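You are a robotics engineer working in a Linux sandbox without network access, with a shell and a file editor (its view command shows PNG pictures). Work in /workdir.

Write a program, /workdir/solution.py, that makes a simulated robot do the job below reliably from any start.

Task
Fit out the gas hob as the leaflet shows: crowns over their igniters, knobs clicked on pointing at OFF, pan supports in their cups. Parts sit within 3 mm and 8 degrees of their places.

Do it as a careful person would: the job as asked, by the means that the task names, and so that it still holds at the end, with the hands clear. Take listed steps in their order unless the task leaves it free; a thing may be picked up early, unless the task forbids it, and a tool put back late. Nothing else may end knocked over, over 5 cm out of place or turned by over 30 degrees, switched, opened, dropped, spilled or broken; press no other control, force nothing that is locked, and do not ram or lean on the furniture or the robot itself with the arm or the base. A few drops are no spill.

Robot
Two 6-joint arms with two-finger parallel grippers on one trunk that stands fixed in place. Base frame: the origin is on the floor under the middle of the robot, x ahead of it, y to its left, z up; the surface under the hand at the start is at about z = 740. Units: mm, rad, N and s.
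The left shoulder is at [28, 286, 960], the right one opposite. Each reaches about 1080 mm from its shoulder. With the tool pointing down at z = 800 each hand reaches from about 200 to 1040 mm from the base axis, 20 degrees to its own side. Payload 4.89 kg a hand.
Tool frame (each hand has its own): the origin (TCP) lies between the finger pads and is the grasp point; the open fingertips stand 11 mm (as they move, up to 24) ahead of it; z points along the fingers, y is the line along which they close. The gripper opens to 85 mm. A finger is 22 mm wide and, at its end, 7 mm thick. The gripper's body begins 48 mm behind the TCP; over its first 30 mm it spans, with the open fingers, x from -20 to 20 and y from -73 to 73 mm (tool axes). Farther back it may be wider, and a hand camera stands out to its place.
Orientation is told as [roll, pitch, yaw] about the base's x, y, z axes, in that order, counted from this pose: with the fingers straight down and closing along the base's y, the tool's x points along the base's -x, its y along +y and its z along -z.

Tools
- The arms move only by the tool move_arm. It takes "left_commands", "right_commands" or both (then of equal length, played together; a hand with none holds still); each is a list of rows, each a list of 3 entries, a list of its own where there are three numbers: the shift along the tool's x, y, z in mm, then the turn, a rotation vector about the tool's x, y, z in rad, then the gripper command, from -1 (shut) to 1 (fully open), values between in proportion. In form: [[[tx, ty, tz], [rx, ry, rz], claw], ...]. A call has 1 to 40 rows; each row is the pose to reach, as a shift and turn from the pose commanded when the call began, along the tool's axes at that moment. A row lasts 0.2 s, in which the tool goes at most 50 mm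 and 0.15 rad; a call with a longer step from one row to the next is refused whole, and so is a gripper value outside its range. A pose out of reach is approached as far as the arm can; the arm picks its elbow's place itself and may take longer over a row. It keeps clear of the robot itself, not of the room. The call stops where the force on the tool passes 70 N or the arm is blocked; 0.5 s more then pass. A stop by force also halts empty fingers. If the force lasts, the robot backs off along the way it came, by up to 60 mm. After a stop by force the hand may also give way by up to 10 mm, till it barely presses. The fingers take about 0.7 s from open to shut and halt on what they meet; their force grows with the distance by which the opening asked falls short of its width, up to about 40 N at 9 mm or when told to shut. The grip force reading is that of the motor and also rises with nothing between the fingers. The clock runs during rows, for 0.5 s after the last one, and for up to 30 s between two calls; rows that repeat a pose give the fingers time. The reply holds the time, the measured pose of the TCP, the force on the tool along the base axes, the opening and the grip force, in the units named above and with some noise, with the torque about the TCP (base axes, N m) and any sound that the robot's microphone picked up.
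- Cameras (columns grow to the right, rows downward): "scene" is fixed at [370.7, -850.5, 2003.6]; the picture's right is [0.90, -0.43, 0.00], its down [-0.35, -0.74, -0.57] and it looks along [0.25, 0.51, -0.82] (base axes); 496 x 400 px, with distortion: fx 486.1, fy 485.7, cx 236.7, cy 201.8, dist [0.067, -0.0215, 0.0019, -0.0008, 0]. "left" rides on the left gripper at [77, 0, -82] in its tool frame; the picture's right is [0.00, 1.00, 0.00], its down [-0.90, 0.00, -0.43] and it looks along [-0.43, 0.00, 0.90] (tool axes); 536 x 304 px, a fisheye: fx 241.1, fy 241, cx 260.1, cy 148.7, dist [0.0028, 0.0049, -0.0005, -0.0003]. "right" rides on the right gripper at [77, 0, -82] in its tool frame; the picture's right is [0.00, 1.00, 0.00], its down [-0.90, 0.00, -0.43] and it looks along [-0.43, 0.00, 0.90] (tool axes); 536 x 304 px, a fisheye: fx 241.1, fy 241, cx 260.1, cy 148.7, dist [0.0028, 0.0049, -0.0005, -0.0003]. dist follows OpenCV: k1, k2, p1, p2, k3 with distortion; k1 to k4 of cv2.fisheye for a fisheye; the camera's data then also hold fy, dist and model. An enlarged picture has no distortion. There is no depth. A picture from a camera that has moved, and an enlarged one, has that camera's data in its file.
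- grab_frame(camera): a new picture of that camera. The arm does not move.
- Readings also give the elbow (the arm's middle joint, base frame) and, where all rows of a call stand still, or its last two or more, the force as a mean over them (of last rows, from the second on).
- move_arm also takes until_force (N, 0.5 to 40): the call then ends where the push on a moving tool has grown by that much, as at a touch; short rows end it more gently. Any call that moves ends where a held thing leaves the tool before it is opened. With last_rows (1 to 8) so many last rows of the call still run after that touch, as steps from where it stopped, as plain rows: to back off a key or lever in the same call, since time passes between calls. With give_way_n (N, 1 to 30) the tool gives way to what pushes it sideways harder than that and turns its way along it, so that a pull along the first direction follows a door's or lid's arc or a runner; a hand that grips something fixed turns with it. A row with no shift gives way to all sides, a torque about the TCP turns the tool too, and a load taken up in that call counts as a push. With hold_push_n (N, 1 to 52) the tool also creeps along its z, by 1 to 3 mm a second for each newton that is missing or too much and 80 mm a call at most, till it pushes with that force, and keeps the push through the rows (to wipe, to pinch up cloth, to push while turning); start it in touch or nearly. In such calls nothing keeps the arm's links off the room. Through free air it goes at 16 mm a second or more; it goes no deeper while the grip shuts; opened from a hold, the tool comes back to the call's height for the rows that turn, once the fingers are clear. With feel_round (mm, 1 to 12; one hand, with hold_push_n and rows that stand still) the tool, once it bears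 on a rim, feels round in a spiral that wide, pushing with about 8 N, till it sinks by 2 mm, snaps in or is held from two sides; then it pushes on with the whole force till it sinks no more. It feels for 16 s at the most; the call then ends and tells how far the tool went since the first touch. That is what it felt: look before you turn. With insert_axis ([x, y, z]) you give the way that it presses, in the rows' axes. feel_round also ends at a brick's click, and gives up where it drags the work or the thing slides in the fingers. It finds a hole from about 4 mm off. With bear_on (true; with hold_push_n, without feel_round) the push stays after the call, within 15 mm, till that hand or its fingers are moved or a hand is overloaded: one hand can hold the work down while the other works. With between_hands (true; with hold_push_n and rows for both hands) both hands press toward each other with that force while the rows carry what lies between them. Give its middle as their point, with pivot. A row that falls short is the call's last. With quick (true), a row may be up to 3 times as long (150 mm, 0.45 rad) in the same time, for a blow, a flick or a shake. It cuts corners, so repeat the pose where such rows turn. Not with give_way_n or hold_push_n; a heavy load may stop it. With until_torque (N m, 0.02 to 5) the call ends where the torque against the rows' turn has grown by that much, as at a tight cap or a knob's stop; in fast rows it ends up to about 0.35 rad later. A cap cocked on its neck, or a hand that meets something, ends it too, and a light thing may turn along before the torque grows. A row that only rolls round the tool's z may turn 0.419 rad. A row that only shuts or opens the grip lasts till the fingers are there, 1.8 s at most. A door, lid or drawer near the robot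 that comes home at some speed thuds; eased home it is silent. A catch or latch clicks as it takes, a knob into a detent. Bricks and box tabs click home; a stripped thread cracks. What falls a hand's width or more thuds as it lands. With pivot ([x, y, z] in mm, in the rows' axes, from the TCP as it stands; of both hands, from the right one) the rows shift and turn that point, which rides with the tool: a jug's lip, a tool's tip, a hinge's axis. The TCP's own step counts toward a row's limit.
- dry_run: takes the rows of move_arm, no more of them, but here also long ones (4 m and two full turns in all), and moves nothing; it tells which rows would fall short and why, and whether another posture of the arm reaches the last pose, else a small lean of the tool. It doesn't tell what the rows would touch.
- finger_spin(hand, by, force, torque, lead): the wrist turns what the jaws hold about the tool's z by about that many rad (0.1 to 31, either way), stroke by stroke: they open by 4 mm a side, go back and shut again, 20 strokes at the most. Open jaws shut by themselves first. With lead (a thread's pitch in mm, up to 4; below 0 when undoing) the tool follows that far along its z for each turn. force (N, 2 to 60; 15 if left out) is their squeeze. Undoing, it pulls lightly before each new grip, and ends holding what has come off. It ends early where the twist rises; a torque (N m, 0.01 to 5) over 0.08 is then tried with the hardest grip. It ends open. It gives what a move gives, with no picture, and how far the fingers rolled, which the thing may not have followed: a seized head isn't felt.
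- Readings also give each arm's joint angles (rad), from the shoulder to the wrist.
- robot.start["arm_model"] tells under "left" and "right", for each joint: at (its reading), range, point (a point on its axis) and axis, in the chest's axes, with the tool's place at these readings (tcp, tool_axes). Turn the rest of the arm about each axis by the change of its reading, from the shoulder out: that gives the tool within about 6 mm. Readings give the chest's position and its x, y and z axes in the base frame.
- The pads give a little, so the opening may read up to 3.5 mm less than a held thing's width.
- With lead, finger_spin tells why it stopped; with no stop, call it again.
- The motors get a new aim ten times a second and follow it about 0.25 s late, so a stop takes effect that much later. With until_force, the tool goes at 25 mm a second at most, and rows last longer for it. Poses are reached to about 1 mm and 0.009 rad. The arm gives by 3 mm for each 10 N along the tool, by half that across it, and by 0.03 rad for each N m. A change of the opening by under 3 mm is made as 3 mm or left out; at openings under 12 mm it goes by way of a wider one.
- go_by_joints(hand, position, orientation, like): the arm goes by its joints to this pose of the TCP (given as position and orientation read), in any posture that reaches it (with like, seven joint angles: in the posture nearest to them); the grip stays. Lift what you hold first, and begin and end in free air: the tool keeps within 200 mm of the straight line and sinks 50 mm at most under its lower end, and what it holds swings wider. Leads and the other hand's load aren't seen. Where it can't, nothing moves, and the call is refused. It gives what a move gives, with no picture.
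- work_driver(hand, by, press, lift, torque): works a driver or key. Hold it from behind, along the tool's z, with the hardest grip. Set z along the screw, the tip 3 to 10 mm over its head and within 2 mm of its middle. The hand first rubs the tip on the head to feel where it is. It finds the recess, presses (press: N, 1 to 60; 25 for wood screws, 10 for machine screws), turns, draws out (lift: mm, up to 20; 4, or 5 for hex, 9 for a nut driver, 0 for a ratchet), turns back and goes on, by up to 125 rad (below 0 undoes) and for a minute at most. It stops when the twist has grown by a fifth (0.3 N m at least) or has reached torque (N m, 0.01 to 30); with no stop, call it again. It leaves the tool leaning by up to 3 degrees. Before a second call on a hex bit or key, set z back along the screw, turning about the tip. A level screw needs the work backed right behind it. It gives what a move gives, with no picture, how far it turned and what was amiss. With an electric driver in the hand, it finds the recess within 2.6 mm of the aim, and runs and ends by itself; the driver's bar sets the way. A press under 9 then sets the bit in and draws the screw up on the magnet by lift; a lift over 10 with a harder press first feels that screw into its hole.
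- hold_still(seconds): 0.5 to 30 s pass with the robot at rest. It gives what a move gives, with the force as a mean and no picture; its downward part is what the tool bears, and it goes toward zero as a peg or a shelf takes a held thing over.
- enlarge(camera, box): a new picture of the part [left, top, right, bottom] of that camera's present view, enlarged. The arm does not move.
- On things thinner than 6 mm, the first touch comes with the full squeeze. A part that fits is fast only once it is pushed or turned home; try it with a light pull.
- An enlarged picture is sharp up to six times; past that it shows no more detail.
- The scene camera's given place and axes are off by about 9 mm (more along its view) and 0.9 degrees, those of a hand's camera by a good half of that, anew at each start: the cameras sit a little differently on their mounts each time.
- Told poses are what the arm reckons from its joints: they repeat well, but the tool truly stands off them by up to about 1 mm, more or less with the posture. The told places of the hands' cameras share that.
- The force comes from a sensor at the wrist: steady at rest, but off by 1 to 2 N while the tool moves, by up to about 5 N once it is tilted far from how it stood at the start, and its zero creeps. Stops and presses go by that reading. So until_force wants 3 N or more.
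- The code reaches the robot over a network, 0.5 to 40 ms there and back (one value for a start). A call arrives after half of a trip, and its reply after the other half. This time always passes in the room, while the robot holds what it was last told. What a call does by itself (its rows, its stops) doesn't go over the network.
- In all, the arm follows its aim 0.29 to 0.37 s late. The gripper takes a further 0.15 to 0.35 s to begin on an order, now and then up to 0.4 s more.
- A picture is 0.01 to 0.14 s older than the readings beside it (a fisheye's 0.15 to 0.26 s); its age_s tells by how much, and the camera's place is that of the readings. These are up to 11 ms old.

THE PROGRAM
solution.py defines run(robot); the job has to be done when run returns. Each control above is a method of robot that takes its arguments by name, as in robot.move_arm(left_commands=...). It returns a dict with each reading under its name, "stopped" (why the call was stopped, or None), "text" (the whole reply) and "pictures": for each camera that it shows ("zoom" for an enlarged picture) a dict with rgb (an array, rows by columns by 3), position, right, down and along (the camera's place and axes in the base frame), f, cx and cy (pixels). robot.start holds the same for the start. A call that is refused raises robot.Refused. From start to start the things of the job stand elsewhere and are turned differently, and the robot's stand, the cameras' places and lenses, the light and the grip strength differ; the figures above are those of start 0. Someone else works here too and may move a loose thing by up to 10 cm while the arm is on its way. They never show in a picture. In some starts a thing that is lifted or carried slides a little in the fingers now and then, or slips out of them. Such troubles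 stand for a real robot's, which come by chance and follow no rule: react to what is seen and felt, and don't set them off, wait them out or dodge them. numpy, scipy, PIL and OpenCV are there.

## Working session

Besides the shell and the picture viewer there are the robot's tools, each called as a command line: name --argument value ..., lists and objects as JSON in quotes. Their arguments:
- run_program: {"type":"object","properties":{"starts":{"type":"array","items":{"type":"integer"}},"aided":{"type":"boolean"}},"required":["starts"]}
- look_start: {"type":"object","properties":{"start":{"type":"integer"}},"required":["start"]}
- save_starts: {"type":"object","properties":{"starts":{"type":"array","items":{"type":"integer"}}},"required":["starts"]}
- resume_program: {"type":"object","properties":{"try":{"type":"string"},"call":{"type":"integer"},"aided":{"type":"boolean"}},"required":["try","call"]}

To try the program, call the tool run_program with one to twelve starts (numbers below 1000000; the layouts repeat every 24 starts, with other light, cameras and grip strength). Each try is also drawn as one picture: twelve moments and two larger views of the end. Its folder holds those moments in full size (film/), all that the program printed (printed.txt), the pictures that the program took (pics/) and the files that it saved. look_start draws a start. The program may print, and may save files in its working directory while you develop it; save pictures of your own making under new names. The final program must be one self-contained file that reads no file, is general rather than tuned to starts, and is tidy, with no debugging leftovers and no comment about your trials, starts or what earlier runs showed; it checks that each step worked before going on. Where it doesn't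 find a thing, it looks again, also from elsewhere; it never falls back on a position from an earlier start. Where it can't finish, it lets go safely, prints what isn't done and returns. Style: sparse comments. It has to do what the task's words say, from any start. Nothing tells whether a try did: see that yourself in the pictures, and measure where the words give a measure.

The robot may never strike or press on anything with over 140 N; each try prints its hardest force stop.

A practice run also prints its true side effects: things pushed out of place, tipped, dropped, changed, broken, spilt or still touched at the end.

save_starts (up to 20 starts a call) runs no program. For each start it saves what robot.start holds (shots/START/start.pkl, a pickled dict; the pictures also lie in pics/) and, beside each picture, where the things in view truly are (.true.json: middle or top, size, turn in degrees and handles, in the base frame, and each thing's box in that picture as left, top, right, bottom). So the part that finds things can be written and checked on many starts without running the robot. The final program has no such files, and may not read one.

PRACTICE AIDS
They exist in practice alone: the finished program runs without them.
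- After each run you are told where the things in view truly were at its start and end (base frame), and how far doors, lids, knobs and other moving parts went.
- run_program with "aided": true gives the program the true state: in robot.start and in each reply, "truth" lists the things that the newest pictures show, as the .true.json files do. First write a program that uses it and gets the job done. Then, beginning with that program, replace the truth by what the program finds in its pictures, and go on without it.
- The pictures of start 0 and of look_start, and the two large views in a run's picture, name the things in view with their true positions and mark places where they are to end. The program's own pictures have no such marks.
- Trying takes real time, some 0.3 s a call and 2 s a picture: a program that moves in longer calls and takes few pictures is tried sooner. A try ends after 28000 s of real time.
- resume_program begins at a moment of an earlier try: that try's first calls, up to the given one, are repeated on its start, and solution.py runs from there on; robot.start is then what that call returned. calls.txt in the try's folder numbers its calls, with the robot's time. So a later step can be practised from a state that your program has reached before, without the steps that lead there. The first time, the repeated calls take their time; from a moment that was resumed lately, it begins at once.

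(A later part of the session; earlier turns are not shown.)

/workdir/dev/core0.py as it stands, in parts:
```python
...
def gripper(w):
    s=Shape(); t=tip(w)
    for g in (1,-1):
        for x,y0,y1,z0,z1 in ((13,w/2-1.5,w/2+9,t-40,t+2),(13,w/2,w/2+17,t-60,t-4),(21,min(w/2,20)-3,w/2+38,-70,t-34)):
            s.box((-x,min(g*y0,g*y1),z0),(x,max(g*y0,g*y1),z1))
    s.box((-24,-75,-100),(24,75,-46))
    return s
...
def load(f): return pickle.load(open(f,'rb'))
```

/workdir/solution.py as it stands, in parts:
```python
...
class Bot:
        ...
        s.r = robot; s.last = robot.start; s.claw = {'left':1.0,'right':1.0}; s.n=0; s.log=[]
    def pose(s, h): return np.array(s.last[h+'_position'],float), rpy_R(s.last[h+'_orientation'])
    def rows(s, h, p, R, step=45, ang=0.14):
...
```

View /workdir/v/a.png

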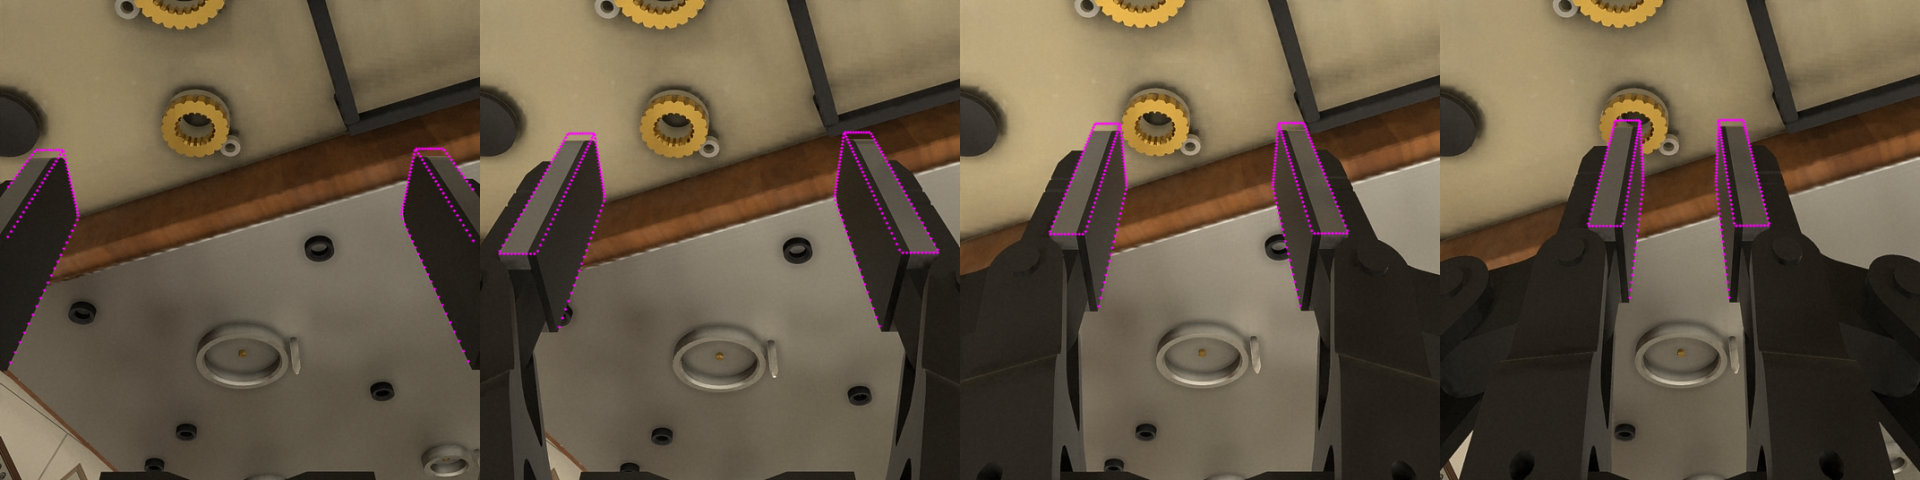

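```bash
cd /workdir; cat > dev/p1_models.py <<'EOF'
"""Fits out a gas hob in the leaflet's order: crowns, caps, bezels, knobs, pan supports.

Poses are 4x4 matrices in mm. A part's frame lies under its middle with z up; the hob's
frame lies in the middle of its plate with x pointing from the knobs to the burners.
"""
from functools import lru_cache

import cv2
import numpy as np
from numpy.linalg import inv, norm
from scipy.spatial.transform import Rotation

TABLE = -42.4
BURNERS = {"large": (76.7, -108.1, 33.0), "medium": (136.5, 108.1, 27.0), "small": (-37.6, 108.1, 21.0)}
SPINDLES = [(-175.4, y) for y in (75.0, 0.0, -75.0)]
SUPPORTS = {"long": (49.4, 108.1, 166.7), "square": (76.8, -108.1, 86.1)}
SUPPORT_SIDE = 86.1
CUPS = [(x + a * half, y + b * SUPPORT_SIDE) for x, y, half in SUPPORTS.values() for a in (-1, 1) for b in (-1, 1)]

DOWN = np.diag([-1.0, 1.0, -1.0, 1.0])
CAMERA = np.array([[0, -0.9032, -0.4293, 77], [1, 0, 0, 0], [0, -0.4293, 0.9032, -82], [0, 0, 0, 1]])


# ---------------------------------------------------------------- geometry

def frame(shift=(0, 0, 0), turn=(0, 0, 0)):
    pose = np.eye(4)
    pose[:3, :3] = Rotation.from_rotvec(turn).as_matrix()
    pose[:3, 3] = shift
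    return pose


def spin(angle):
    return frame(turn=(0, 0, angle))


def raised(pose, height):
    return frame((0, 0, height)) @ pose


def apply(pose, points):
    return np.asarray(points, float) @ pose[:3, :3].T + pose[:3, 3]


def turn_of(pose):
    return Rotation.from_matrix(pose[:3, :3]).as_rotvec()


def yaw_of(pose):
    return np.arctan2(pose[1, 0], pose[0, 0])


def tilt_of(pose):
    return np.arccos(np.clip(pose[2, 2], -1, 1))


def blend(a, b, share):
    step = inv(a) @ b
    return a @ frame(step[:3, 3] * share, turn_of(step) * share)


def gap(a, b):
    return norm(a[:3, 3] - b[:3, 3]), norm(turn_of(inv(a) @ b))


def unit(vectors):
    return vectors / (norm(vectors, axis=-1, keepdims=True) + 1e-9)


class Shape:
    """Upright tubes and boxes, and points along the edges that a picture shows of them.

    A dark edge counts only where it is the outline, and is darker on its inner side.
    """

    def __init__(self):
        self.tubes, self.boxes, self.pins = [], [], []
        self.points, self.tangents, self.dark = np.zeros((0, 3)), np.zeros((0, 3)), np.zeros(0, bool)

    def add_edge(self, points, tangents, dark):
        self.points = np.vstack([self.points, points])
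        self.tangents = np.vstack([self.tangents, tangents])
        self.dark = np.r_[self.dark, [dark] * len(points)]

    def circle(self, x, y, z, r, dark=False, count=None):
        a = np.linspace(0, 2 * np.pi, count or int(16 + 1.6 * r), endpoint=False) + 0.03
        self.add_edge(np.c_[x + r * np.cos(a), y + r * np.sin(a), z + 0 * a], np.c_[-np.sin(a), np.cos(a), 0 * a], dark)

    def line(self, start, end, dark=False, pitch=2.0):
        along = np.subtract(end, start, dtype=float)
        count = max(2, int(norm(along) / pitch))
        self.add_edge(start + (np.arange(count)[:, None] + 0.5) / count * along, np.tile(unit(along), (count, 1)), dark)

    def tube(self, x, y, inner, outer, low, high):
        self.tubes.append((x, y, inner, outer, low, high))

    def box(self, a, b):
        self.boxes.append((np.minimum(a, b), np.maximum(a, b)))

    def drum(self, x, y, r, low, high, dark, inner=0):
        self.tube(x, y, inner, r, low, high)
        self.circle(x, y, low, r, dark)
        self.circle(x, y, high, r, dark)

    def pin(self, x, y, r, low, high, dark):
        self.tube(x, y, 0, r, low, high)
        self.pins.append((x, y, r, low + 2, high - 1, dark))

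    def bar(self, a, b, pitch):
        self.box(a, b)
        for z in (a[2], b[2]):
            corners = [(a[0], a[1], z), (b[0], a[1], z), (b[0], b[1], z), (a[0], b[1], z)]
            for k in range(4):
                self.line(corners[k - 1], corners[k], True, pitch)

    def edges(self, eye):
        points, tangents, dark = [self.points], [self.tangents], [self.dark]
        for x, y, r, low, high, is_dark in self.pins:
            bearing = np.arctan2(eye[1] - y, eye[0] - x)
            spread = np.arccos(min(1, r / np.hypot(eye[0] - x, eye[1] - y)))
            for a in (bearing - spread, bearing + spread):
                points.append(np.linspace((x + r * np.cos(a), y + r * np.sin(a), low),
                                          (x + r * np.cos(a), y + r * np.sin(a), high), 8))
                tangents.append(np.tile((0.0, 0.0, 1.0), (8, 1)))
                dark.append(np.full(8, is_dark))
        return np.vstack(points), np.vstack(tangents), np.concatenate(dark)

    def hides(self, points, eye, slack=0.25):
        """Tells for each point whether a solid lies between it and the eye."""
        way = eye - points
        way[np.abs(way) < 1e-9] = 1e-9
        hidden = np.zeros(len(points), bool)
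        for low, high in self.boxes:
            a, b = (low + slack - points) / way, (high - slack - points) / way
            hidden |= np.minimum(np.maximum(a, b).min(1), 1) > np.maximum(np.minimum(a, b).max(1), 0)
        flat = (way[:, :2] ** 2).sum(1)
        for x, y, inner, outer, low, high in self.tubes:
            offset = points[:, :2] - (x, y)
            middle = -(offset * way[:, :2]).sum(1) / flat
            miss = ((offset + middle[:, None] * way[:, :2]) ** 2).sum(1)
            a, b = (low + slack / 3 - points[:, 2]) / way[:, 2], (high - slack / 3 - points[:, 2]) / way[:, 2]
            enter, leave = np.maximum(np.minimum(a, b), 0), np.minimum(np.maximum(a, b), 1)
            chords = []
            for r in (outer - slack, inner and inner + slack):
                half = np.sqrt(np.maximum(r * r - miss, 0) / flat)
                chords.append(np.maximum(np.minimum(leave, middle + half) - np.maximum(enter, middle - half), 0))
            hidden |= chords[0] - chords[1] > 1e-9
        return hidden


# ---------------------------------------------------------------- models

def hob_shape(with_seats):
    shape = Shape()
    for x, y in CUPS:
        shape.tube(x, y, 5.35, 8.95, 0, 3.0)
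        shape.tube(x, y, 6.9, 8.95, 0, 4.75)
        for z, r in ((0, 8.95), (4.75, 8.95), (0, 5.35), (3.0, 5.35)):
            shape.circle(x, y, z, r, True)
    for x, y in SPINDLES:
        shape.drum(x, y, 8.95, 0, 6.2, True)
        shape.tube(x, y, 0, 7.4, 0, 7.8)
        shape.drum(x + 27, y, 2.2, -0.2, 0, True)
        if with_seats:
            shape.pin(x, y, 3, 8, 23, False)
            shape.circle(x, y, 24, 2)
        else:
            shape.tube(x, y, 0, 3.6, 0, 24)
    for x, y, r in BURNERS.values() if with_seats else ():
        shape.drum(x, y, r + 0.85, 0, 8, False, r - 3.6)
        shape.tube(x, y, r - 5.1, r + 0.85, 0, 6.5)
        for z, inner in ((8, r - 3.6), (6.5, r - 5.1), (0, r - 5.1)):
            shape.circle(x, y, z, inner)
        shape.pin(x - r - 7.5, y, 2.7, 0, 19.5, False)
        shape.circle(x - r - 7.5, y, 23.1, 1)
    return shape


def crown_shape(r):
    shape = Shape()
    shape.tube(0, 0, r - 10.1, r - 5.5, 0, 7)
    shape.tube(0, 0, r - 10.1, r - 0.1, 7, 13)
    shape.tube(0, 0, r - 9.7, r - 0.4, 13, 20)
    shape.circle(0, 0, 20, r - 0.45, count=90)
    for z, radius in ((0, r - 10.1), (7, r - 0.1), (13, r - 10.1)):
        shape.circle(0, 0, z, radius)
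    shape.drum(-r - 7.5, 0, 6.7, 7, 12, False, 3.6)
    shape.circle(-r - 7.5, 0, 12, 3.6)
    return shape


def cap_shape(r):
    shape = Shape()
    shape.tube(0, 0, 0, r - 12.5, 0, 8)
    shape.drum(0, 0, r + 0.1, 8, 11.8, True)
    return shape


def bezel_shape():
    shape = Shape()
    shape.tube(0, 0, 9.4, 21, 0, 7)
    shape.drum(0, 0, 21, 0, 8, False, 10.4)
    for z, r in ((8, 10.4), (7, 9.4), (0, 9.4)):
        shape.circle(0, 0, z, r)
    return shape


def knob_shape():
    shape = Shape()
    shape.drum(0, 0, 17.75, 0, 12.1, True)
    shape.bar((-16.4, -5.4, 11), (16.4, 5.4, 27.5), 2)
    mark = [(5.4, -1.3, 28.1), (14.5, -1.3, 28.1), (14.5, 1.3, 28.1), (5.4, 1.3, 28.1)]
    for k in range(4):
        shape.line(mark[k - 1], mark[k], pitch=0.7)
    return shape


def support_shape(half, burners):
    shape, side = Shape(), SUPPORT_SIDE
    for x in (-half, 0, half) if len(burners) > 1 else (-half, half):
        shape.bar((x - 3.8, -side - 3.8, 31.2), (x + 3.8, side + 3.8, 39), 6)
    for s in (-1, 1):
        shape.bar((-half - 3.8, s * side - 3.8, 31.2), (half + 3.8, s * side + 3.8, 39), 6)
        shape.bar((s * (burners[-1] + 26), -3, 36.5), (s * (half + 2.6), 3, 46.8), 6)
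        for x in burners:
            shape.bar((x - 3, s * 26, 36.5), (x + 3, s * (side + 2.6), 46.8), 6)
        for x in (-half, half):
            shape.pin(x, s * side, 4.4, 0, 31.2, True)
    if len(burners) > 1:
        shape.bar((burners[0] + 26, -3, 36.5), (burners[1] - 26, 3, 46.8), 6)
    return shape


def fingertip(opening):
    """How far the fingertips stand ahead of the TCP."""
    return 11.5 + 57.15 * (np.sqrt(1 - (opening / 114.3 - 0.095) ** 2) - 0.761)


@lru_cache(maxsize=None)
def gripper_shape(opening):
    shape, tip, pad = Shape(), fingertip(opening), opening / 2
    for s in (-1, 1):
        shape.box((-11.5, s * (pad - 0.5), tip - 38), (11.5, s * (pad + 7.5), tip))
        shape.box((-11.5, s * (pad + 5), tip - 55), (11.5, s * (pad + 17), tip - 12))
        shape.box((-20, s * (pad + 1), tip - 60), (20, s * (pad + 30), tip - 39))
        shape.box((-20, s * min(pad + 1, 12), -85), (20, s * (62 + pad / 4), tip - 56))
    shape.box((-38, -40, -150), (38, 40, -62))
    return shape


HOB_MARKS, HOB = hob_shape(False), hob_shape(True)
EOF
cat > dev/p2_vision.py <<'EOF'


# ---------------------------------------------------------------- pictures

class View:
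    """A picture of a hand camera; lens holds that camera's place on its mount and its scale error."""

    def __init__(self, picture, lens, opening):
        self.picture, self.lens, self.gripper = picture, lens, gripper_shape(round(opening))
        self.told = frame(picture["position"])
        self.told[:3, :3] = Rotation.from_matrix(np.c_[picture["right"], picture["down"], picture["along"]]).as_matrix()
        self.tool = self.told @ inv(CAMERA)
        self.image = np.sqrt(np.asarray(picture["rgb"], np.float32) + 4)
        self.gradient = gradients(self.image, 1.0)

    @property
    def pose(self):
        return self.told @ frame(self.lens[:3], self.lens[3:6])

    def project(self, points):
        return project(self.picture, points, 1 + self.lens[6])

    def clear(self, points, margin=5):
        """Tells which points (camera frame) lie in the picture and clear of the fingers."""
        height, width = self.image.shape[:2]
        u, v = self.project(points).T
        seen = (u > margin) & (u < width - 1 - margin) & (v > margin) & (v < height - 1 - margin)
        seen &= unit(points)[:, 2] > 0.5
        mount = inv(self.tool) @ self.pose
        seen[seen] = ~self.gripper.hides(apply(mount, points[seen]), mount[:3, 3])
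        return seen

    def edges(self, shape, pose, others=()):
        """The visible edge points of a shape, with their pixels, normals and signs of contrast."""
        local = inv(self.pose) @ pose
        eye = inv(local)[:3, 3]
        points, tangents, dark = shape.edges(eye)
        keep = np.flatnonzero(self.clear(apply(local, points)))
        keep = keep[~shape.hides(points[keep], eye)]
        for other, place in others:
            into = inv(place) @ pose
            keep = keep[~other.hides(apply(into, points[keep]), apply(into, eye), -0.3)]
        points, tangents, dark = points[keep], tangents[keep], dark[keep]
        across = np.cross(unit(points - eye), tangents)
        keep = norm(across, axis=1) > 0.3
        across = 0.4 * unit(across)
        pixels = self.project(apply(local, points))
        along = unit(self.project(apply(local, points + 0.2 * tangents)) - pixels)
        normals, signs = np.c_[-along[:, 1], along[:, 0]], np.zeros(len(points))
        if dark.any():
            ahead, behind = (shape.hides(eye + 1.5 * (points + s * across - eye), eye, 0) for s in (1, -1))
            keep &= ~dark | (ahead != behind)
            side = np.sign(((self.project(apply(local, points + across)) - pixels) * normals).sum(1))
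            signs = dark * side * np.where(ahead, -1, 1)
        return points[keep], pixels[keep], normals[keep], signs[keep]

    def nearest_edges(self, pixels, normals, signs, reach):
        """Searches along each normal; gives the offset of the best edge and its strength."""
        steps = np.arange(-np.ceil(reach) - 1, np.ceil(reach) + 1.1, 0.5)
        u, v = ((pixels[:, k, None] + steps * normals[:, k, None]).astype(np.float32) for k in (0, 1))
        gu, gv = (cv2.remap(g, u, v, cv2.INTER_CUBIC) for g in self.gradient)
        nu, nv = normals[:, 0, None, None], normals[:, 1, None, None]
        across = gu * nu + gv * nv
        size = norm(across, axis=2) * (across.sum(2) * signs[:, None] >= 0)
        inner = size[:, 1:-1]
        peaks = (inner >= size[:, :-2]) & (inner > size[:, 2:]) & (inner > 1.5 * norm(gu * nv - gv * nu, axis=2)[:, 1:-1])
        score = peaks * np.minimum(inner, 1 + 0.2 * inner) * np.exp(-(steps[1:-1] / reach) ** 2)
        best, rows = score.argmax(1) + 1, np.arange(len(pixels))
        before, peak, after = size[rows, best - 1], size[rows, best], size[rows, best + 1]
        offsets = steps[best] + np.clip(0.25 * (before - after) / np.minimum(before - 2 * peak + after, -1e-6), -0.5, 0.5)
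        return offsets, peak * (score.max(1) > 0)

    def pixels_per_mm(self, pose, points):
        return self.picture["f"] / np.median(norm(apply(pose, points) - self.pose[:3, 3], axis=1))


def project(picture, points, scale=1.0):
    x, y, z = np.atleast_2d(points).T
    if picture.get("model") == "fisheye":
        r = np.hypot(x, y) + 1e-9
        angle = np.arctan2(r, z)
        gain = angle * np.polyval(np.r_[picture["dist"][::-1], 1], angle ** 2) / r
    else:
        gain = 1 / np.maximum(z, 1)
    return np.c_[picture["cx"] + scale * picture["f"] * gain * x,
                 picture["cy"] + scale * picture.get("fy", picture["f"]) * gain * y]


def gradients(image, blur):
    smooth = cv2.GaussianBlur(image, (0, 0), blur)
    return cv2.Sobel(smooth, cv2.CV_32F, 1, 0) / 8, cv2.Sobel(smooth, cv2.CV_32F, 0, 1) / 8


def edge_field(gu, gv, faint):
    """Per pixel: the edge's doubled direction, then the direction towards the brighter side."""
    power = (gu * gu + gv * gv).sum(2) + faint ** 2
    root = np.sqrt(3 * power)
    return np.dstack([(gu * gu - gv * gv).sum(2) / power, 2 * (gu * gv).sum(2) / power, gu.sum(2) / root, gv.sum(2) / root])


def adjust(views, shape, place, spread, reaches, others=()):
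    """Finds the values x, within their spread, at which the shape at place(x, view number) meets the pictures' edges."""
    spread = np.asarray(spread, float)
    x = np.zeros(len(spread))
    for reach in reaches:
        found = []
        for k, view in enumerate(views):
            pose = place(x, k)
            points, pixels, normals, signs = view.edges(shape, pose, others)
            if len(points) >= 8:
                span = np.clip(reach * view.pixels_per_mm(pose, points), 1.5, 40)
                offsets, strength = view.nearest_edges(pixels, normals, signs, span)
                good = strength > 0.12
                found.append((k, points[good], (pixels + offsets[:, None] * normals)[good], normals[good],
                              np.sqrt(np.minimum(strength[good] / 0.6, 1))))
        if sum(len(item[1]) for item in found) < 8:
            break

        def misses(values):
            parts = []
            for k, points, targets, normals, weights in found:
                pose = place(values, k)
                pixels = views[k].project(apply(inv(views[k].pose) @ pose, points))
                parts.append(weights * ((pixels - targets) * normals).sum(1))
            return np.concatenate(parts)

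        miss = misses(x)
        slopes = np.stack([(misses(x + step) - miss) / 1e-3 for step in np.diag(spread * 1e-3)], 1)
        for _ in range(4):
            weights = 0.25 / (1 + (miss / max(0.5, 1.5 * np.median(np.abs(miss)))) ** 2)
            x = x - spread * np.linalg.solve(slopes.T @ (slopes * weights[:, None]) + np.eye(len(x)),
                                             slopes.T @ (weights * miss) + x / spread)
            miss = misses(x)
    place(x, 0)
    return x


def agreement(views, shape, pose, others=()):
    """The share of the shape's visible edges that the pictures show, and the number of points tried."""
    hits = []
    for view in views:
        points, pixels, normals, signs = view.edges(shape, pose, others)
        if len(points):
            near = max(1.0, 0.35 * view.pixels_per_mm(pose, points))
            offsets, strength = view.nearest_edges(pixels, normals, signs, 1.5 * near)
            hits.extend((np.abs(offsets) < near) * np.clip(strength / 0.15 - 0.7, 0, 1))
    return (np.mean(hits) if len(hits) >= 20 else 0.0), len(hits)


def plan_view(view, plane, xs, ys):
    """The picture as seen from above on a plane's grid (rows along y), and where it is valid."""
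    local = inv(view.pose) @ plane

    def grid(step):
        x, y = np.meshgrid(xs[::step], ys[::step])
        return apply(local, np.c_[x.ravel(), y.ravel(), np.zeros(x.size)]), x.shape

    points, size = grid(1)
    pixels = view.project(points).astype(np.float32).reshape(*size, 2)
    coarse, small = grid(4)
    valid = cv2.erode(view.clear(coarse, 2).reshape(small).astype(np.uint8), np.ones((3, 3), np.uint8))
    return cv2.remap(view.image, pixels, None, cv2.INTER_LINEAR), cv2.resize(valid, size[::-1], interpolation=cv2.INTER_NEAREST)


def peaks_of(score, apart, least, count):
    tops = (score >= cv2.dilate(score, np.ones((2 * apart + 1,) * 2, np.uint8))) & (score > least)
    rows, columns = np.nonzero(tops)
    order = np.argsort(-score[rows, columns])[:count]
    return rows[order], columns[order]


def spot_hob(view, level):
    """Matches the dark cups and spindle bosses; gives the hob's rough pose and how many of them agree."""
    xs, ys = (view.pose[k, 3] + np.arange(-500, 600, 2.0) for k in (0, 1))
    image, valid = plan_view(view, frame((0, 0, level)), xs, ys)
    grey = cv2.GaussianBlur(image.mean(2), (0, 0), 1)
    around = cv2.morphologyEx(grey, cv2.MORPH_CLOSE, cv2.getStructuringElement(cv2.MORPH_ELLIPSE, (19, 19)))
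    dark = cv2.GaussianBlur(1 - grey / np.maximum(around, 1), (0, 0), 3)
    ring = np.zeros((25, 25), np.uint8)
    cv2.circle(ring, (12, 12), 11, 1)
    rows, columns = peaks_of((dark - cv2.dilate(dark, ring)) * valid, 6, 0.04, 30)
    spots = xs[columns] + 1j * ys[rows]
    marks = np.array(CUPS + SPINDLES) @ (1, 1j)
    best = None, 0
    for a, b in zip(*np.triu_indices(len(marks), 1)):
        turns = (spots[None, :] - spots[:, None]) / (marks[b] - marks[a])
        for i, j in zip(*np.nonzero(np.abs(np.abs(turns) - 1) < 0.07)):
            apart = np.abs((spots[i] + (marks - marks[a]) * turns[i, j])[:, None] - spots)
            near = apart.min(1) < 8
            if near.sum() > best[1]:
                mine, theirs = marks[near], spots[apart.argmin(1)[near]]
                angle = np.angle(((theirs - theirs.mean()) * np.conj(mine - mine.mean())).sum())
                middle = theirs.mean() - mine.mean() * np.exp(1j * angle)
                best = frame((middle.real, middle.imag, level), (0, 0, angle)), near.sum()
    return best
EOF
cat > dev/p3_arm.py <<'EOF'


# ---------------------------------------------------------------- arms

class Trouble(Exception):
    """A step did not work out."""


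class Arm:
    UPPER, FORE, SIDE, WRIST, TOOL = 425.0, 392.0, 134.0, 100.0, 242.0

    def __init__(self, robot, side):
        self.robot, self.side, self.reply = robot, side, robot.start
        self.mirror = np.diag([1.0, -1.0 if side == "left" else 1.0, 1.0, 1.0])
        self.base = np.add(robot.start["arm_model"][side]["point"][0], robot.start["chest position"])
        self.aim, self.claw = self.tool, 1.0
        self.lens, self.fisheye = np.zeros(7), robot.start["pictures"][side]
        self.hob = None

    def read(self, name):
        return np.array(self.reply[f"{self.side}_{name}"], float)

    @property
    def tool(self):
        turn = Rotation.from_euler("xyz", self.read("orientation")).as_rotvec()
        return frame(self.read("position"), turn) @ DOWN

    @property
    def opening(self):
        return float(self.read("width"))

    def posture(self, pose):
        """Heading, lean, swing and roll of the wrist, and the TCP's distance and height (left arm mirrored)."""
        local = self.mirror @ frame(-self.base) @ pose @ self.mirror
        x, z, at = local[:3, 0], local[:3, 2], local[:3, 3]
        wrist = at - self.TOOL * z
        heading = np.arctan2(wrist[1], wrist[0]) - np.arcsin(min(1, self.SIDE / np.hypot(*wrist[:2])))
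        out, across = spin(heading)[:3, 0], spin(heading)[:3, 1]
        lean, swing = np.arctan2(z @ out, -z[2]), np.arcsin(z @ across)
        back = -np.cos(lean) * out - (0, 0, np.sin(lean))
        return np.array([heading, lean, swing, np.arctan2(x @ np.cross(z, back), x @ back), at @ out, at[2]])

    def pose_of(self, posture):
        heading, lean, swing, roll, out, height = posture
        local = frame(turn=(0, -lean, 0)) @ frame(turn=(swing, 0, 0)) @ DOWN @ spin(roll)
        local[:3, 3] = out, self.SIDE + self.TOOL * np.sin(swing), height
        return frame(self.base) @ self.mirror @ spin(heading) @ local @ self.mirror

    def spare(self, pose):
        """The reach left over at a pose, negative where the arm can't take it."""
        _, lean, swing, roll, out, height = self.posture(pose)
        length = self.TOOL * np.cos(swing)
        stretch = np.hypot(out - length * np.sin(lean) - self.WRIST * np.cos(lean),
                           height + length * np.cos(lean) - self.WRIST * np.sin(lean))
        if abs(roll) > 3.0 or stretch < 200:
            return -1.0
        return self.UPPER + self.FORE - 3 - stretch

    def wrist_points(self, pose):
        """The lowest points of the wrist's housings and of the forearm's end."""
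        heading, lean, swing, _, out, height = self.posture(pose)
        centre = np.array([out, 0, height]) - self.TOOL * np.cos(swing) * np.array([np.sin(lean), 0, -np.cos(lean)])
        joint = centre - self.WRIST * np.array([np.cos(lean), 0, np.sin(lean)])
        middles = [centre + (0, self.SIDE, 0)] + [joint + (0, y, 0) for y in (self.SIDE + 20, 70, -20)] + [joint - (90, 0, 0)]
        around = [(0, 0, -45)] + [(40 * np.cos(a), 40 * np.sin(a), -25) for a in np.arange(6) * np.pi / 3]
        points = (np.array(middles)[:, None] + np.array(around)).reshape(-1, 3)
        return apply(frame(self.base) @ self.mirror @ spin(heading), points)

    def swing_to(self, start, end, step=45.0):
        """Poses along a smooth way round the shoulder that keeps the wrist within its range."""
        a, b = self.posture(start), self.posture(end)
        change = np.abs(b - a)
        length = change[0] * max(a[4], b[4]) + np.hypot(change[4], change[5]) + self.TOOL * change[2]
        count = int(max(length / step, change[:4].sum() * 45 / (0.135 * step)) * 1.25) + 2
        shares = np.interp(np.arange(1, count + 1) / count, (0, 0.2, 0.8, 1), (0, 0.125, 0.875, 1))
        return [self.pose_of(a + share * (b - a)) for share in shares[:-1]] + [end]

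    @staticmethod
    def line_to(start, end, step=40.0):
        distance, angle = gap(start, end)
        count = int(max(distance / step, angle / 0.12)) + 1
        return [blend(start, end, k / count) for k in range(1, count + 1)]

    def move(self, poses, opening=None, free=True, **options):
        """Runs through the poses; gives the reason if it was stopped. Free moves also track the arm's lasting offset."""
        if opening is not None:
            self.claw = float(np.clip(opening / 42.5 - 1, -1, 1))
        poses = list(poses)
        while poses:
            steps = [inv(self.aim) @ pose for pose in poses[:40]]
            count = next((k for k, step in enumerate(steps) if norm(turn_of(step)) > 2.8), len(steps))
            rows = [[step[:3, 3].tolist(), turn_of(step).tolist(), self.claw] for step in steps[:count]]
            try:
                self.reply = self.robot.move_arm(**{f"{self.side}_commands": rows}, **options)
            except self.robot.Refused as refusal:
                raise Trouble(f"a move was refused ({refusal})") from refusal
            self.aim, poses = poses[count - 1], poses[count:]
            distance, angle = gap(self.aim, self.tool)
            if self.reply["stopped"]:
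                self.aim = self.tool
                return self.reply["stopped"]
            if free and (distance > 10 or angle > 0.05):
                self.aim = self.tool
                return "fell short"
            if free:
                self.aim = blend(self.aim, self.tool, 0.8 if distance > 1.5 or angle > 0.01 else 0.2)
        return None

    def set_opening(self, opening, free=True):
        return self.move([self.aim] * 2, opening, free)

    def picture(self):
        return View(self.robot.grab_frame(camera=self.side)["pictures"][self.side], self.lens, self.opening)

    def enlarge(self, box):
        reply = self.robot.enlarge(camera=self.side, box=[int(round(edge)) for edge in box])
        return View(reply["pictures"]["zoom"], self.lens, self.opening)

    def close_up(self, points, margin):
        """An enlarged picture that holds the points with a margin in mm, as far as the camera sees them."""
        local = apply(inv(self.tool @ CAMERA @ frame(self.lens[:3], self.lens[3:6])), np.atleast_2d(points))
        pixels = project(self.fisheye, local)
        size = np.array(self.fisheye["rgb"].shape[1::-1])
        half = np.clip(np.ptp(pixels, axis=0).max() / 2 + margin * self.fisheye["f"] / norm(local, axis=1).min(), 30, 135)
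        middle = np.clip((pixels.min(0) + pixels.max(0)) / 2, half, size - half)
        return self.enlarge(np.r_[middle - half, middle + half])

    def viewpoint(self, target, distance, roll, lean):
        """The pose, leaning as asked or further out, that puts the target in the clear part of the picture."""
        sight = CAMERA[:3, 3] + distance * np.array([-0.26, 0, 0.966])
        for lean in np.arange(lean, 1.0, 0.05):
            pose = self.pose_of([0, lean, 0, roll, 600, 0])
            for _ in range(5):
                pose[:3, 3] = target - pose[:3, :3] @ sight
                posture = self.posture(pose)
                pose = self.pose_of([posture[0], lean, 0, roll, *posture[4:]])
            if self.spare(pose) > 8:
                return pose
        return None
EOF
cat > dev/p4_test.py <<'EOF'


class Job:
    def __init__(self, robot):
        self.robot = robot
        self.arms = [Arm(robot, side) for side in ("right", "left")]
        self.hob = None

    def travel(self, arm, pose, opening=None):
        level = max(arm.aim[2, 3], pose[2, 3])
        a, b = (raised(p, level - p[2, 3]) for p in (arm.aim, pose))
        if arm.spare(a) < 0: a = arm.aim
        if arm.spare(b) < 0: b = pose
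        stop = arm.move(arm.line_to(arm.aim, a) + arm.swing_to(a, b) + arm.line_to(b, pose) + [pose], opening)
        print(arm.side, stop, np.round(gap(pose, arm.tool), 3), arm.posture(pose).round(2), arm.read("joint angles"))

    def park(self, arm):
        self.travel(arm, arm.pose_of([-0.65, 0, 0, 0, 400, 90]))

    def calibrate(self, arm):
        views = []
        for x, y, distance, roll, lean in ((-130, 0, 330, 0, -0.25), (-150, 0, 210, 0, 0.35), (-140, 0, 230, -1.4, 0.0), (-150, 0, 210, -2.9, 0.5),
                                           (-150, 0, 210, -2.9, -0.1), (-140, 0, 230, 1.4, 0.1), (80, -30 * arm.mirror[1, 1], 330, 0, -0.1)):
            pose = arm.viewpoint(apply(self.hob, (x, y, 0)), distance, roll, lean)
            if pose is not None:
                self.travel(arm, pose, 85)
                views += [arm.enlarge((110, 10, 280, 180)), arm.enlarge((240, 10, 410, 180))]
        return views

    def run(self):
        import pickle
        for arm in self.arms:
            pose, count = spot_hob(View(arm.fisheye, arm.lens, 85), 782.4)
            print(count, pose[:3, 3], yaw_of(pose))
            if self.hob is None or count > best:
                self.hob, best = pose, count
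        data = {"hob": self.hob}
        self.park(self.arms[1])
        for arm in self.arms:
            data[arm.side] = [v.picture for v in self.calibrate(arm)]
            data[arm.side + "_survey"] = []
            for x, roll, lean in ((-140, 0, -0.25), (80, 0, -0.25), (300, -2.9, 0.25)):
                pose = arm.viewpoint(apply(self.hob, (x, -450 * arm.mirror[1, 1], TABLE)), 350, roll, lean)
                self.travel(arm, pose)
                data[arm.side + "_survey"].append(arm.picture().picture)
            self.park(arm)
        data["scene"] = self.robot.grab_frame(camera="scene")["pictures"]["scene"]
        pickle.dump(data, open("data.pkl", "wb"))


def run(robot):
    Job(robot).run()
EOF
cat dev/p1_models.py dev/p2_vision.py dev/p3_arm.py dev/p4_test.py > solution.py
python3 - <<'EOF'
import sys,pickle,time; sys.path.insert(0,'.')
from solution import *
class R: pass
for s in range(40):
    d=pickle.load(open(f'shots/{s}/start.pkl','rb')); r=R(); r.start=d
    o=[]
    for h in ('right','left'):
        a=Arm(r,h); t=time.time(); p,c=spot_hob(View(a.fisheye,a.lens,85),782.4); o.append((int(c),p[:2,3].round().tolist(),round(np.degrees(yaw_of(p)),1)))
    if s<24 or min(o[0][0],o[1][0])<7: print(s,o,round(time.time()-t,2))
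print(a.posture(a.tool).round(3),a.read('joint angles'),gap(a.pose_of(a.posture(a.tool)),a.tool),a.spare(a.tool))
EOF
```

```text
0 [(8, [712.0, 25.0], np.float64(0.0)), (9, [711.0, 18.0], np.float64(-0.3))] 0.07
1 [(9, [715.0, 7.0], np.float64(-0.2)), (8, [719.0, 13.0], np.float64(0.3))] 0.06
2 [(8, [714.0, 16.0], np.float64(0.1)), (10, [707.0, 16.0], np.float64(-0.8))] 0.07
3 [(6, [724.0, 23.0], np.float64(-0.9)), (9, [728.0, 0.0], np.float64(0.1))] 0.07
4 [(8, [706.0, 119.0], np.float64(0.2)), (10, [719.0, 117.0], np.float64(0.6))] 0.07
5 [(8, [714.0, 30.0], np.float64(-0.1)), (8, [720.0, 5.0], np.float64(-0.0))] 0.06
6 [(8, [716.0, 126.0], np.float64(-0.4)), (10, [720.0, 108.0], np.float64(-0.1))] 0.06
7 [(9, [720.0, 78.0], np.float64(-0.4)), (9, [716.0, 61.0], np.float64(-0.2))] 0.06
8 [(9, [725.0, 74.0], np.float64(-0.2)), (10, [708.0, 59.0], np.float64(0.1))] 0.07
9 [(9, [711.0, 26.0], np.float64(-0.1)), (9, [720.0, 21.0], np.float64(-0.2))] 0.07
10 [(8, [708.0, -37.0], np.float64(-0.3)), (9, [711.0, -32.0], np.float64(0.0))] 0.07
11 [(8, [722.0, 70.0], np.float64(0.1)), (9, [716.0, 70.0], np.float64(0.4))] 0.07
12 [(8, [566.0, 407.0], np.float64(0.1)), (10, [567.0, 412.0], np.float64(-0.1))] 0.07
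13 [(9, [719.0, 13.0], np.float64(-0.9)), (10, [712.0, 11.0], np.float64(0.0))] 0.07
14 [(8, [712.0, -38.0], np.float64(-0.3)), (9, [717.0, -41.0], np.float64(0.2))] 0.07
15 [(11, [712.0, -36.0], np.float64(0.2)), (9, [722.0, -38.0], np.float64(0.2))] 0.07
16 [(8, [715.0, -44.0], np.float64(-0.1)), (8, [717.0, -38.0], np.float64(0.0))] 0.07
17 [(8, [715.0, -35.0], np.float64(0.0)), (8, [716.0, -41.0], np.float64(-0.0))] 0.06
18 [(9, [721.0, -81.0], np.float64(0.2)), (8, [723.0, -79.0], np.float64(0.8))] 0.06
19 [(8, [715.0, 11.0], np.float64(-0.5)), (9, [714.0, 15.0], np.float64(-0.1))] 0.06
20 [(9, [710.0, -35.0], np.float64(0.3)), (9, [715.0, -36.0], np.float64(0.6))] 0.05
21 [(9, [711.0, 61.0], np.float64(-0.9)), (10, [718.0, 67.0], np.float64(-0.3))] 0.08
22 [(8, [710.0, 71.0], np.float64(0.4)), (9, [710.0, 53.0], np.float64(-0.1))] 0.08
23 [(8, [721.0, -29.0], np.float64(-0.1)), (10, [719.0, -41.0], np.float64(-0.7))] 0.07
34 [(6, [717.0, -15.0], np.float64(-0.2)), (9, [721.0, -35.0], np.float64(-0.1))] 0.06
[1.66000e-01 0.00000e+00 0.00000e+00 1.66000e-01 4.89918e+02 1.28700e+02] [0.166 0.003 0.    1.707 1.71  1.571 0.166] (np.float64(0.0), np.float64(0.0)) 275.9905084305426
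```

run_program --starts '[0,1,3,5,6,12,13,15,17,18,23,39]' --aided true

```text
start 0: the program ran to its end; ended at 134 s after 64 calls; force stops 0; side effects: none; picture: runs/007_start0/film.png
truly, at the start (base frame, mm): small burner crown middle [748.0, -269.0, 750.0], turned -154.0 degrees; small burner cap middle [867.0, -317.0, 747.0], turned -68.0 degrees; medium burner crown middle [729.0, -361.0, 750.0], turned 98.0 degrees; medium burner cap middle [1021.0, -440.0, 747.0], turned -167.0 degrees; large burner crown middle [570.0, -496.0, 750.0], turned 23.0 degrees; large burner cap middle [895.0, -519.0, 747.0], turned 106.0 degrees; knob bezel middle [974.0, -335.0, 744.0], turned 141.0 degrees; knob bezel middle [852.0, -393.0, 744.0], turned 30.0 degrees; knob bezel middle [739.0, -475.0, 744.0], turned -112.0 degrees; long pan support middle [631.0, 403.0, 763.0], turned -90.0 degrees; square pan support middle [574.0, -338.0, 763.0], turned -91.0 degrees; hob knob middle [1057.0, 338.0, 754.0], turned 169.0 degrees; hob knob middle [866.0, 382.0, 754.0], turned -102.0 degrees; hob knob middle [917.0, 536.0, 754.0], turned -46.0 degrees
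truly, at the end (base frame, mm): small burner crown middle [748.0, -269.0, 750.0], turned -154.0 degrees; small burner cap middle [867.0, -317.0, 747.0], turned -68.0 degrees; medium burner crown middle [729.0, -361.0, 750.0], turned 98.0 degrees; medium burner cap middle [1021.0, -440.0, 747.0], turned -167.0 degrees; large burner crown middle [570.0, -496.0, 750.0], turned 23.0 degrees; large burner cap middle [895.0, -519.0, 747.0], turned 106.0 degrees; knob bezel middle [974.0, -335.0, 744.0], turned 141.0 degrees; knob bezel middle [852.0, -393.0, 744.0], turned 30.0 degrees; knob bezel middle [739.0, -475.0, 744.0], turned -112.0 degrees; long pan support middle [631.0, 403.0, 763.0], turned -90.0 degrees; square pan support middle [574.0, -338.0, 763.0], turned -91.0 degrees; hob knob middle [1057.0, 338.0, 754.0], turned 169.0 degrees; hob knob middle [866.0, 382.0, 754.0], turned -102.0 degrees; hob knob middle [917.0, 536.0, 754.0], turned -46.0 degrees
e+00  6.4409e+02 -5.5070e+01] [ 0.524  0.532  0.     1.489  1.922  1.569 -2.906]
right None [0.727 0.001] [ 4.800e-01  1.000e-01  0.000e+00  1.400e+00  6.455e+02 -3.773e+01] [0.485 0.438 0.    1.644 2.183 1.571 1.401]
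right None [0.29  0.002] [ 3.5000e-01 -5.0000e-02 -0.0000e+00 -0.0000e+00  8.2918e+02  5.9420e+01] [0.349 0.998 0.    0.379 1.326 1.573 0.   ]
right None [0.219 0.006] [-2.9000e-01 -2.5000e-01 -0.0000e+00 -0.0000e+00  5.4047e+02  3.1700e+01] [-0.286  0.307  0.     1.559  1.618  1.574  0.002]
right None [0.268 0.004] [-2.0000e-01 -2.5000e-01  0.0000e+00  0.0000e+00  7.6598e+02  3.1700e+01] [-0.201  0.925  0.     0.555  1.227  1.571  0.   ]
right None [0.364 0.007] [-1.6000e-01  2.5000e-01  0.0000e+00 -2.9000e+00  8.8842e+02  3.1600e+01] [-0.161  0.925  0.     0.682  1.861  1.567 -2.896]
right None [0.522 0.004] [ -0.65   0.     0.     0.   400.    90.  ] [-0.649 -0.194  0.     1.983  1.787  1.569 -0.002]
left None [0.414 0.001] [ 4.5000e-01 -2.5000e-01 -0.0000e+00 -0.0000e+00  6.9359e+02  5.4100e+01] [0.45  0.674 0.    0.946 1.368 1.571 0.   ]
left None [0.523 0.005] [ 4.600e-01  3.500e-01  0.000e+00 -0.000e+00  6.070e+02 -5.629e+01] [0.466 0.339 0.    1.974 2.662 1.574 0.005]
left None [1.124 0.006] [ 4.800e-01  0.000e+00  0.000e+00 -1.400e+00  6.417e+02 -3.732e+01] [ 0.482  0.468  0.     1.566  2.032  1.569 -1.398]
left None [0.438 0.004] [ 4.8000e-01  5.0000e-01 -0.0000e+00 -2.9000e+00  5.5251e+02 -8.1860e+01] [ 0.48   0.304  0.     2.236  3.037  1.571 -2.897]
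left None [0.455 0.005] [ 4.7000e-01 -1.0000e-01 -0.0000e+00 -2.9000e+00  6.1893e+02 -5.5070e+01] [ 0.473  0.478  0.     1.574  1.957  1.571 -2.904]
left None [0.776 0.005] [ 4.3000e-01  1.0000e-01  0.0000e+00  1.4000e+00  6.2054e+02 -3.7730e+01] [0.431 0.387 0.    1.719 2.204 1.573 1.398]
left None [0.498 0.004] [ 3.1000e-01 -5.0000e-02 -0.0000e+00 -0.0000e+00  8.1233e+02  5.9420e+01] [0.305 0.909 0.    0.546 1.405 1.567 0.002]
left None [0.134 0.005] [-3.6000e-01 -2.5000e-01  0.0000e+00 -0.0000e+00  5.4778e+02  3.1700e+01] [-0.356  0.323  0.     1.539  1.616  1.573  0.002]
left None [0.714 0.002] [-2.5000e-01 -2.5000e-01  0.0000e+00  0.0000e+00  7.7238e+02  3.1700e+01] [-0.25   0.949  0.     0.51   1.21   1.569  0.002]
left None [0.736 0.004] [-1.9000e-01  2.5000e-01 -0.0000e+00 -2.9000e+00  8.9435e+02  3.1600e+01] [-0.194  0.949  0.     0.637  1.84   1.573 -2.901]
left None [0.306 0.003] [ -0.65   0.     0.     0.   400.    90.  ] [-0.649 -0.194  0.     1.984  1.789  1.569  0.   ]

start 1: the program ran to its end; ended at 135 s after 64 calls; force stops 0; side effects: none; picture: runs/007_start1/film.png
truly, at the start (base frame, mm): small burner crown middle [731.0, -281.0, 750.0], turned -67.0 degrees; small burner cap middle [815.0, -293.0, 747.0], turned 5.0 degrees; medium burner crown middle [729.0, -364.0, 750.0], turned -125.0 degrees; medium burner cap middle [977.0, -388.0, 747.0], turned -2.0 degrees; large burner crown middle [788.0, -511.0, 750.0], turned 13.0 degrees; large burner cap middle [928.0, -534.0, 747.0], turned 127.0 degrees; knob bezel middle [899.0, -293.0, 744.0], turned -34.0 degrees; knob bezel middle [1086.0, -219.0, 744.0], turned 139.0 degrees; knob bezel middle [861.0, -370.0, 744.0], turned 163.0 degrees; long pan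 support middle [674.0, 402.0, 763.0], turned -85.0 degrees; square pan support middle [562.0, -383.0, 763.0], turned 165.0 degrees; hob knob middle [895.0, 304.0, 754.0], turned 118.0 degrees; hob knob middle [891.0, 362.0, 754.0], turned -85.0 degrees; hob knob middle [901.0, 516.0, 754.0], turned 20.0 degrees
truly, at the end (base frame, mm): small burner crown middle [731.0, -281.0, 750.0], turned -67.0 degrees; small burner cap middle [815.0, -293.0, 747.0], turned 5.0 degrees; medium burner crown middle [729.0, -364.0, 750.0], turned -125.0 degrees; medium burner cap middle [977.0, -388.0, 747.0], turned -2.0 degrees; large burner crown middle [788.0, -511.0, 750.0], turned 13.0 degrees; large burner cap middle [928.0, -534.0, 747.0], turned 127.0 degrees; knob bezel middle [899.0, -293.0, 744.0], turned -34.0 degrees; knob bezel middle [1086.0, -219.0, 744.0], turned 139.0 degrees; knob bezel middle [861.0, -370.0, 744.0], turned 163.0 degrees; long pan support middle [674.0, 402.0, 763.0], turned -85.0 degrees; square pan support middle [562.0, -383.0, 763.0], turned 165.0 degrees; hob knob middle [895.0, 304.0, 754.0], turned 118.0 degrees; hob knob middle [891.0, 362.0, 754.0], turned -85.0 degrees; hob knob middle [901.0, 516.0, 754.0], turned 20.0 degrees
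.5270e+01] [ 0.508  0.524  0.     1.503  1.927  1.574 -2.904]
right None [0.247 0.003] [ 4.7000e-01  1.0000e-01 -0.0000e+00  1.4000e+00  6.4113e+02 -3.7930e+01] [0.466 0.428 0.    1.66  2.19  1.573 1.4  ]
right None [0.198 0.001] [ 3.3000e-01 -5.0000e-02 -0.0000e+00 -0.0000e+00  8.2753e+02  5.9220e+01] [ 0.333  0.983  0.     0.407  1.342  1.571 -0.002]
right None [0.38  0.006] [-3.1000e-01 -2.5000e-01 -0.0000e+00  0.0000e+00  5.4612e+02  3.1500e+01] [-0.305  0.323  0.     1.538  1.607  1.571 -0.003]
right None [0.704 0.004] [-2.1000e-01 -2.5000e-01 -0.0000e+00 -0.0000e+00  7.7142e+02  3.1500e+01] [-0.215  0.948  0.     0.513  1.21   1.569  0.003]
right None [0.528 0.003] [-1.7000e-01  2.5000e-01 -0.0000e+00 -2.9000e+00  8.9377e+02  3.1400e+01] [-0.169  0.944  0.     0.649  1.848  1.571 -2.899]
right None [0.788 0.004] [ -0.65   0.     0.     0.   400.    90.  ] [-0.649 -0.194  0.     1.981  1.787  1.571  0.003]
left None [0.946 0.001] [ 4.6000e-01 -2.5000e-01 -0.0000e+00  0.0000e+00  7.0402e+02  5.3900e+01] [0.463 0.707 0.    0.888 1.344 1.573 0.   ]
left None [0.538 0.005] [ 4.800e-01  3.500e-01  0.000e+00 -0.000e+00  6.176e+02 -5.649e+01] [0.478 0.358 0.    1.939 2.644 1.574 0.   ]
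left None [0.256 0.001] [ 5.0000e-01  0.0000e+00  0.0000e+00 -1.4000e+00  6.5215e+02 -3.7520e+01] [ 0.496  0.489  0.     1.532  2.021  1.569 -1.403]
left None [0.331 0.002] [ 4.9000e-01  5.0000e-01 -0.0000e+00 -2.9000e+00  5.6299e+02 -8.2060e+01] [ 0.492  0.321  0.     2.208  3.03   1.573 -2.897]
left None [0.462 0.005] [ 4.9000e-01 -1.0000e-01  0.0000e+00 -2.9000e+00  6.2951e+02 -5.5270e+01] [ 0.485  0.503  0.     1.539  1.943  1.569 -2.904]
left None [0.486 0.005] [ 4.4000e-01  1.0000e-01  0.0000e+00  1.4000e+00  6.3111e+02 -3.7930e+01] [0.443 0.407 0.    1.695 2.206 1.569 1.396]
left None [0.348 0.003] [ 3.2000e-01 -5.0000e-02 -0.0000e+00 -0.0000e+00  8.2101e+02  5.9220e+01] [0.319 0.953 0.    0.464 1.365 1.573 0.003]
left None [0.294 0.005] [-3.3000e-01 -2.5000e-01  0.0000e+00 -0.0000e+00  5.4993e+02  3.1500e+01] [-0.333  0.328  0.     1.531  1.611  1.573 -0.003]
left None [0.897 0.006] [-2.3000e-01 -2.5000e-01  0.0000e+00  0.0000e+00  7.7484e+02  3.1500e+01] [-0.234  0.958  0.     0.494  1.204  1.573  0.007]
left None [0.607 0.003] [-1.8000e-01  2.5000e-01  0.0000e+00 -2.9000e+00  8.9699e+02  3.1400e+01] [-0.183  0.962  0.     0.614  1.826  1.567 -2.901]
left None [0.301 0.004] [ -0.65   0.     0.     0.   400.    90.  ] [-0.649 -0.195  0.     1.986  1.791  1.573 -0.002]

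start 3: the program ran to its end; ended at 137 s after 64 calls; force stops 0; side effects: none; picture: runs/007_start3/film.png
truly, at the start (base frame, mm): small burner crown middle [712.0, -273.0, 750.0], turned 43.0 degrees; small burner cap middle [1069.0, -265.0, 747.0], turned 97.0 degrees; medium burner crown middle [783.0, -362.0, 750.0], turned -13.0 degrees; medium burner cap middle [773.0, -508.0, 747.0], turned 146.0 degrees; large burner crown middle [673.0, -526.0, 750.0], turned -158.0 degrees; large burner cap middle [879.0, -353.0, 747.0], turned 83.0 degrees; knob bezel middle [817.0, -255.0, 744.0], turned 20.0 degrees; knob bezel middle [922.0, -473.0, 744.0], turned 169.0 degrees; knob bezel middle [1072.0, -338.0, 744.0], turned 132.0 degrees; long pan support middle [663.0, 424.0, 763.0], turned -99.0 degrees; square pan support middle [561.0, -340.0, 763.0], turned -96.0 degrees; hob knob middle [892.0, 302.0, 754.0], turned -89.0 degrees; hob knob middle [939.0, 366.0, 754.0], turned 56.0 degrees; hob knob middle [1010.0, 376.0, 754.0], turned 156.0 degrees
truly, at the end (base frame, mm): small burner crown middle [712.0, -273.0, 750.0], turned 43.0 degrees; small burner cap middle [1069.0, -265.0, 747.0], turned 97.0 degrees; medium burner crown middle [783.0, -362.0, 750.0], turned -13.0 degrees; medium burner cap middle [773.0, -508.0, 747.0], turned 146.0 degrees; large burner crown middle [673.0, -526.0, 750.0], turned -158.0 degrees; large burner cap middle [879.0, -353.0, 747.0], turned 83.0 degrees; knob bezel middle [817.0, -255.0, 744.0], turned 20.0 degrees; knob bezel middle [922.0, -473.0, 744.0], turned 169.0 degrees; knob bezel middle [1072.0, -338.0, 744.0], turned 132.0 degrees; long pan support middle [663.0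, 424.0, 763.0], turned -99.0 degrees; square pan support middle [561.0, -340.0, 763.0], turned -96.0 degrees; hob knob middle [892.0, 302.0, 754.0], turned -89.0 degrees; hob knob middle [939.0, 366.0, 754.0], turned 56.0 degrees; hob knob middle [1010.0, 376.0, 754.0], turned 156.0 degrees
8e+02 -5.507e+01] [ 0.487  0.532  0.     1.489  1.923  1.571 -2.904]
right None [0.449 0.003] [ 4.5000e-01  1.0000e-01  0.0000e+00  1.4000e+00  6.4652e+02 -3.7730e+01] [0.447 0.442 0.    1.639 2.178 1.571 1.401]
right None [0.436 0.004] [ 3.2000e-01  0.0000e+00  0.0000e+00 -0.0000e+00  8.2431e+02  5.9280e+01] [0.321 0.901 0.    0.574 1.478 1.573 0.002]
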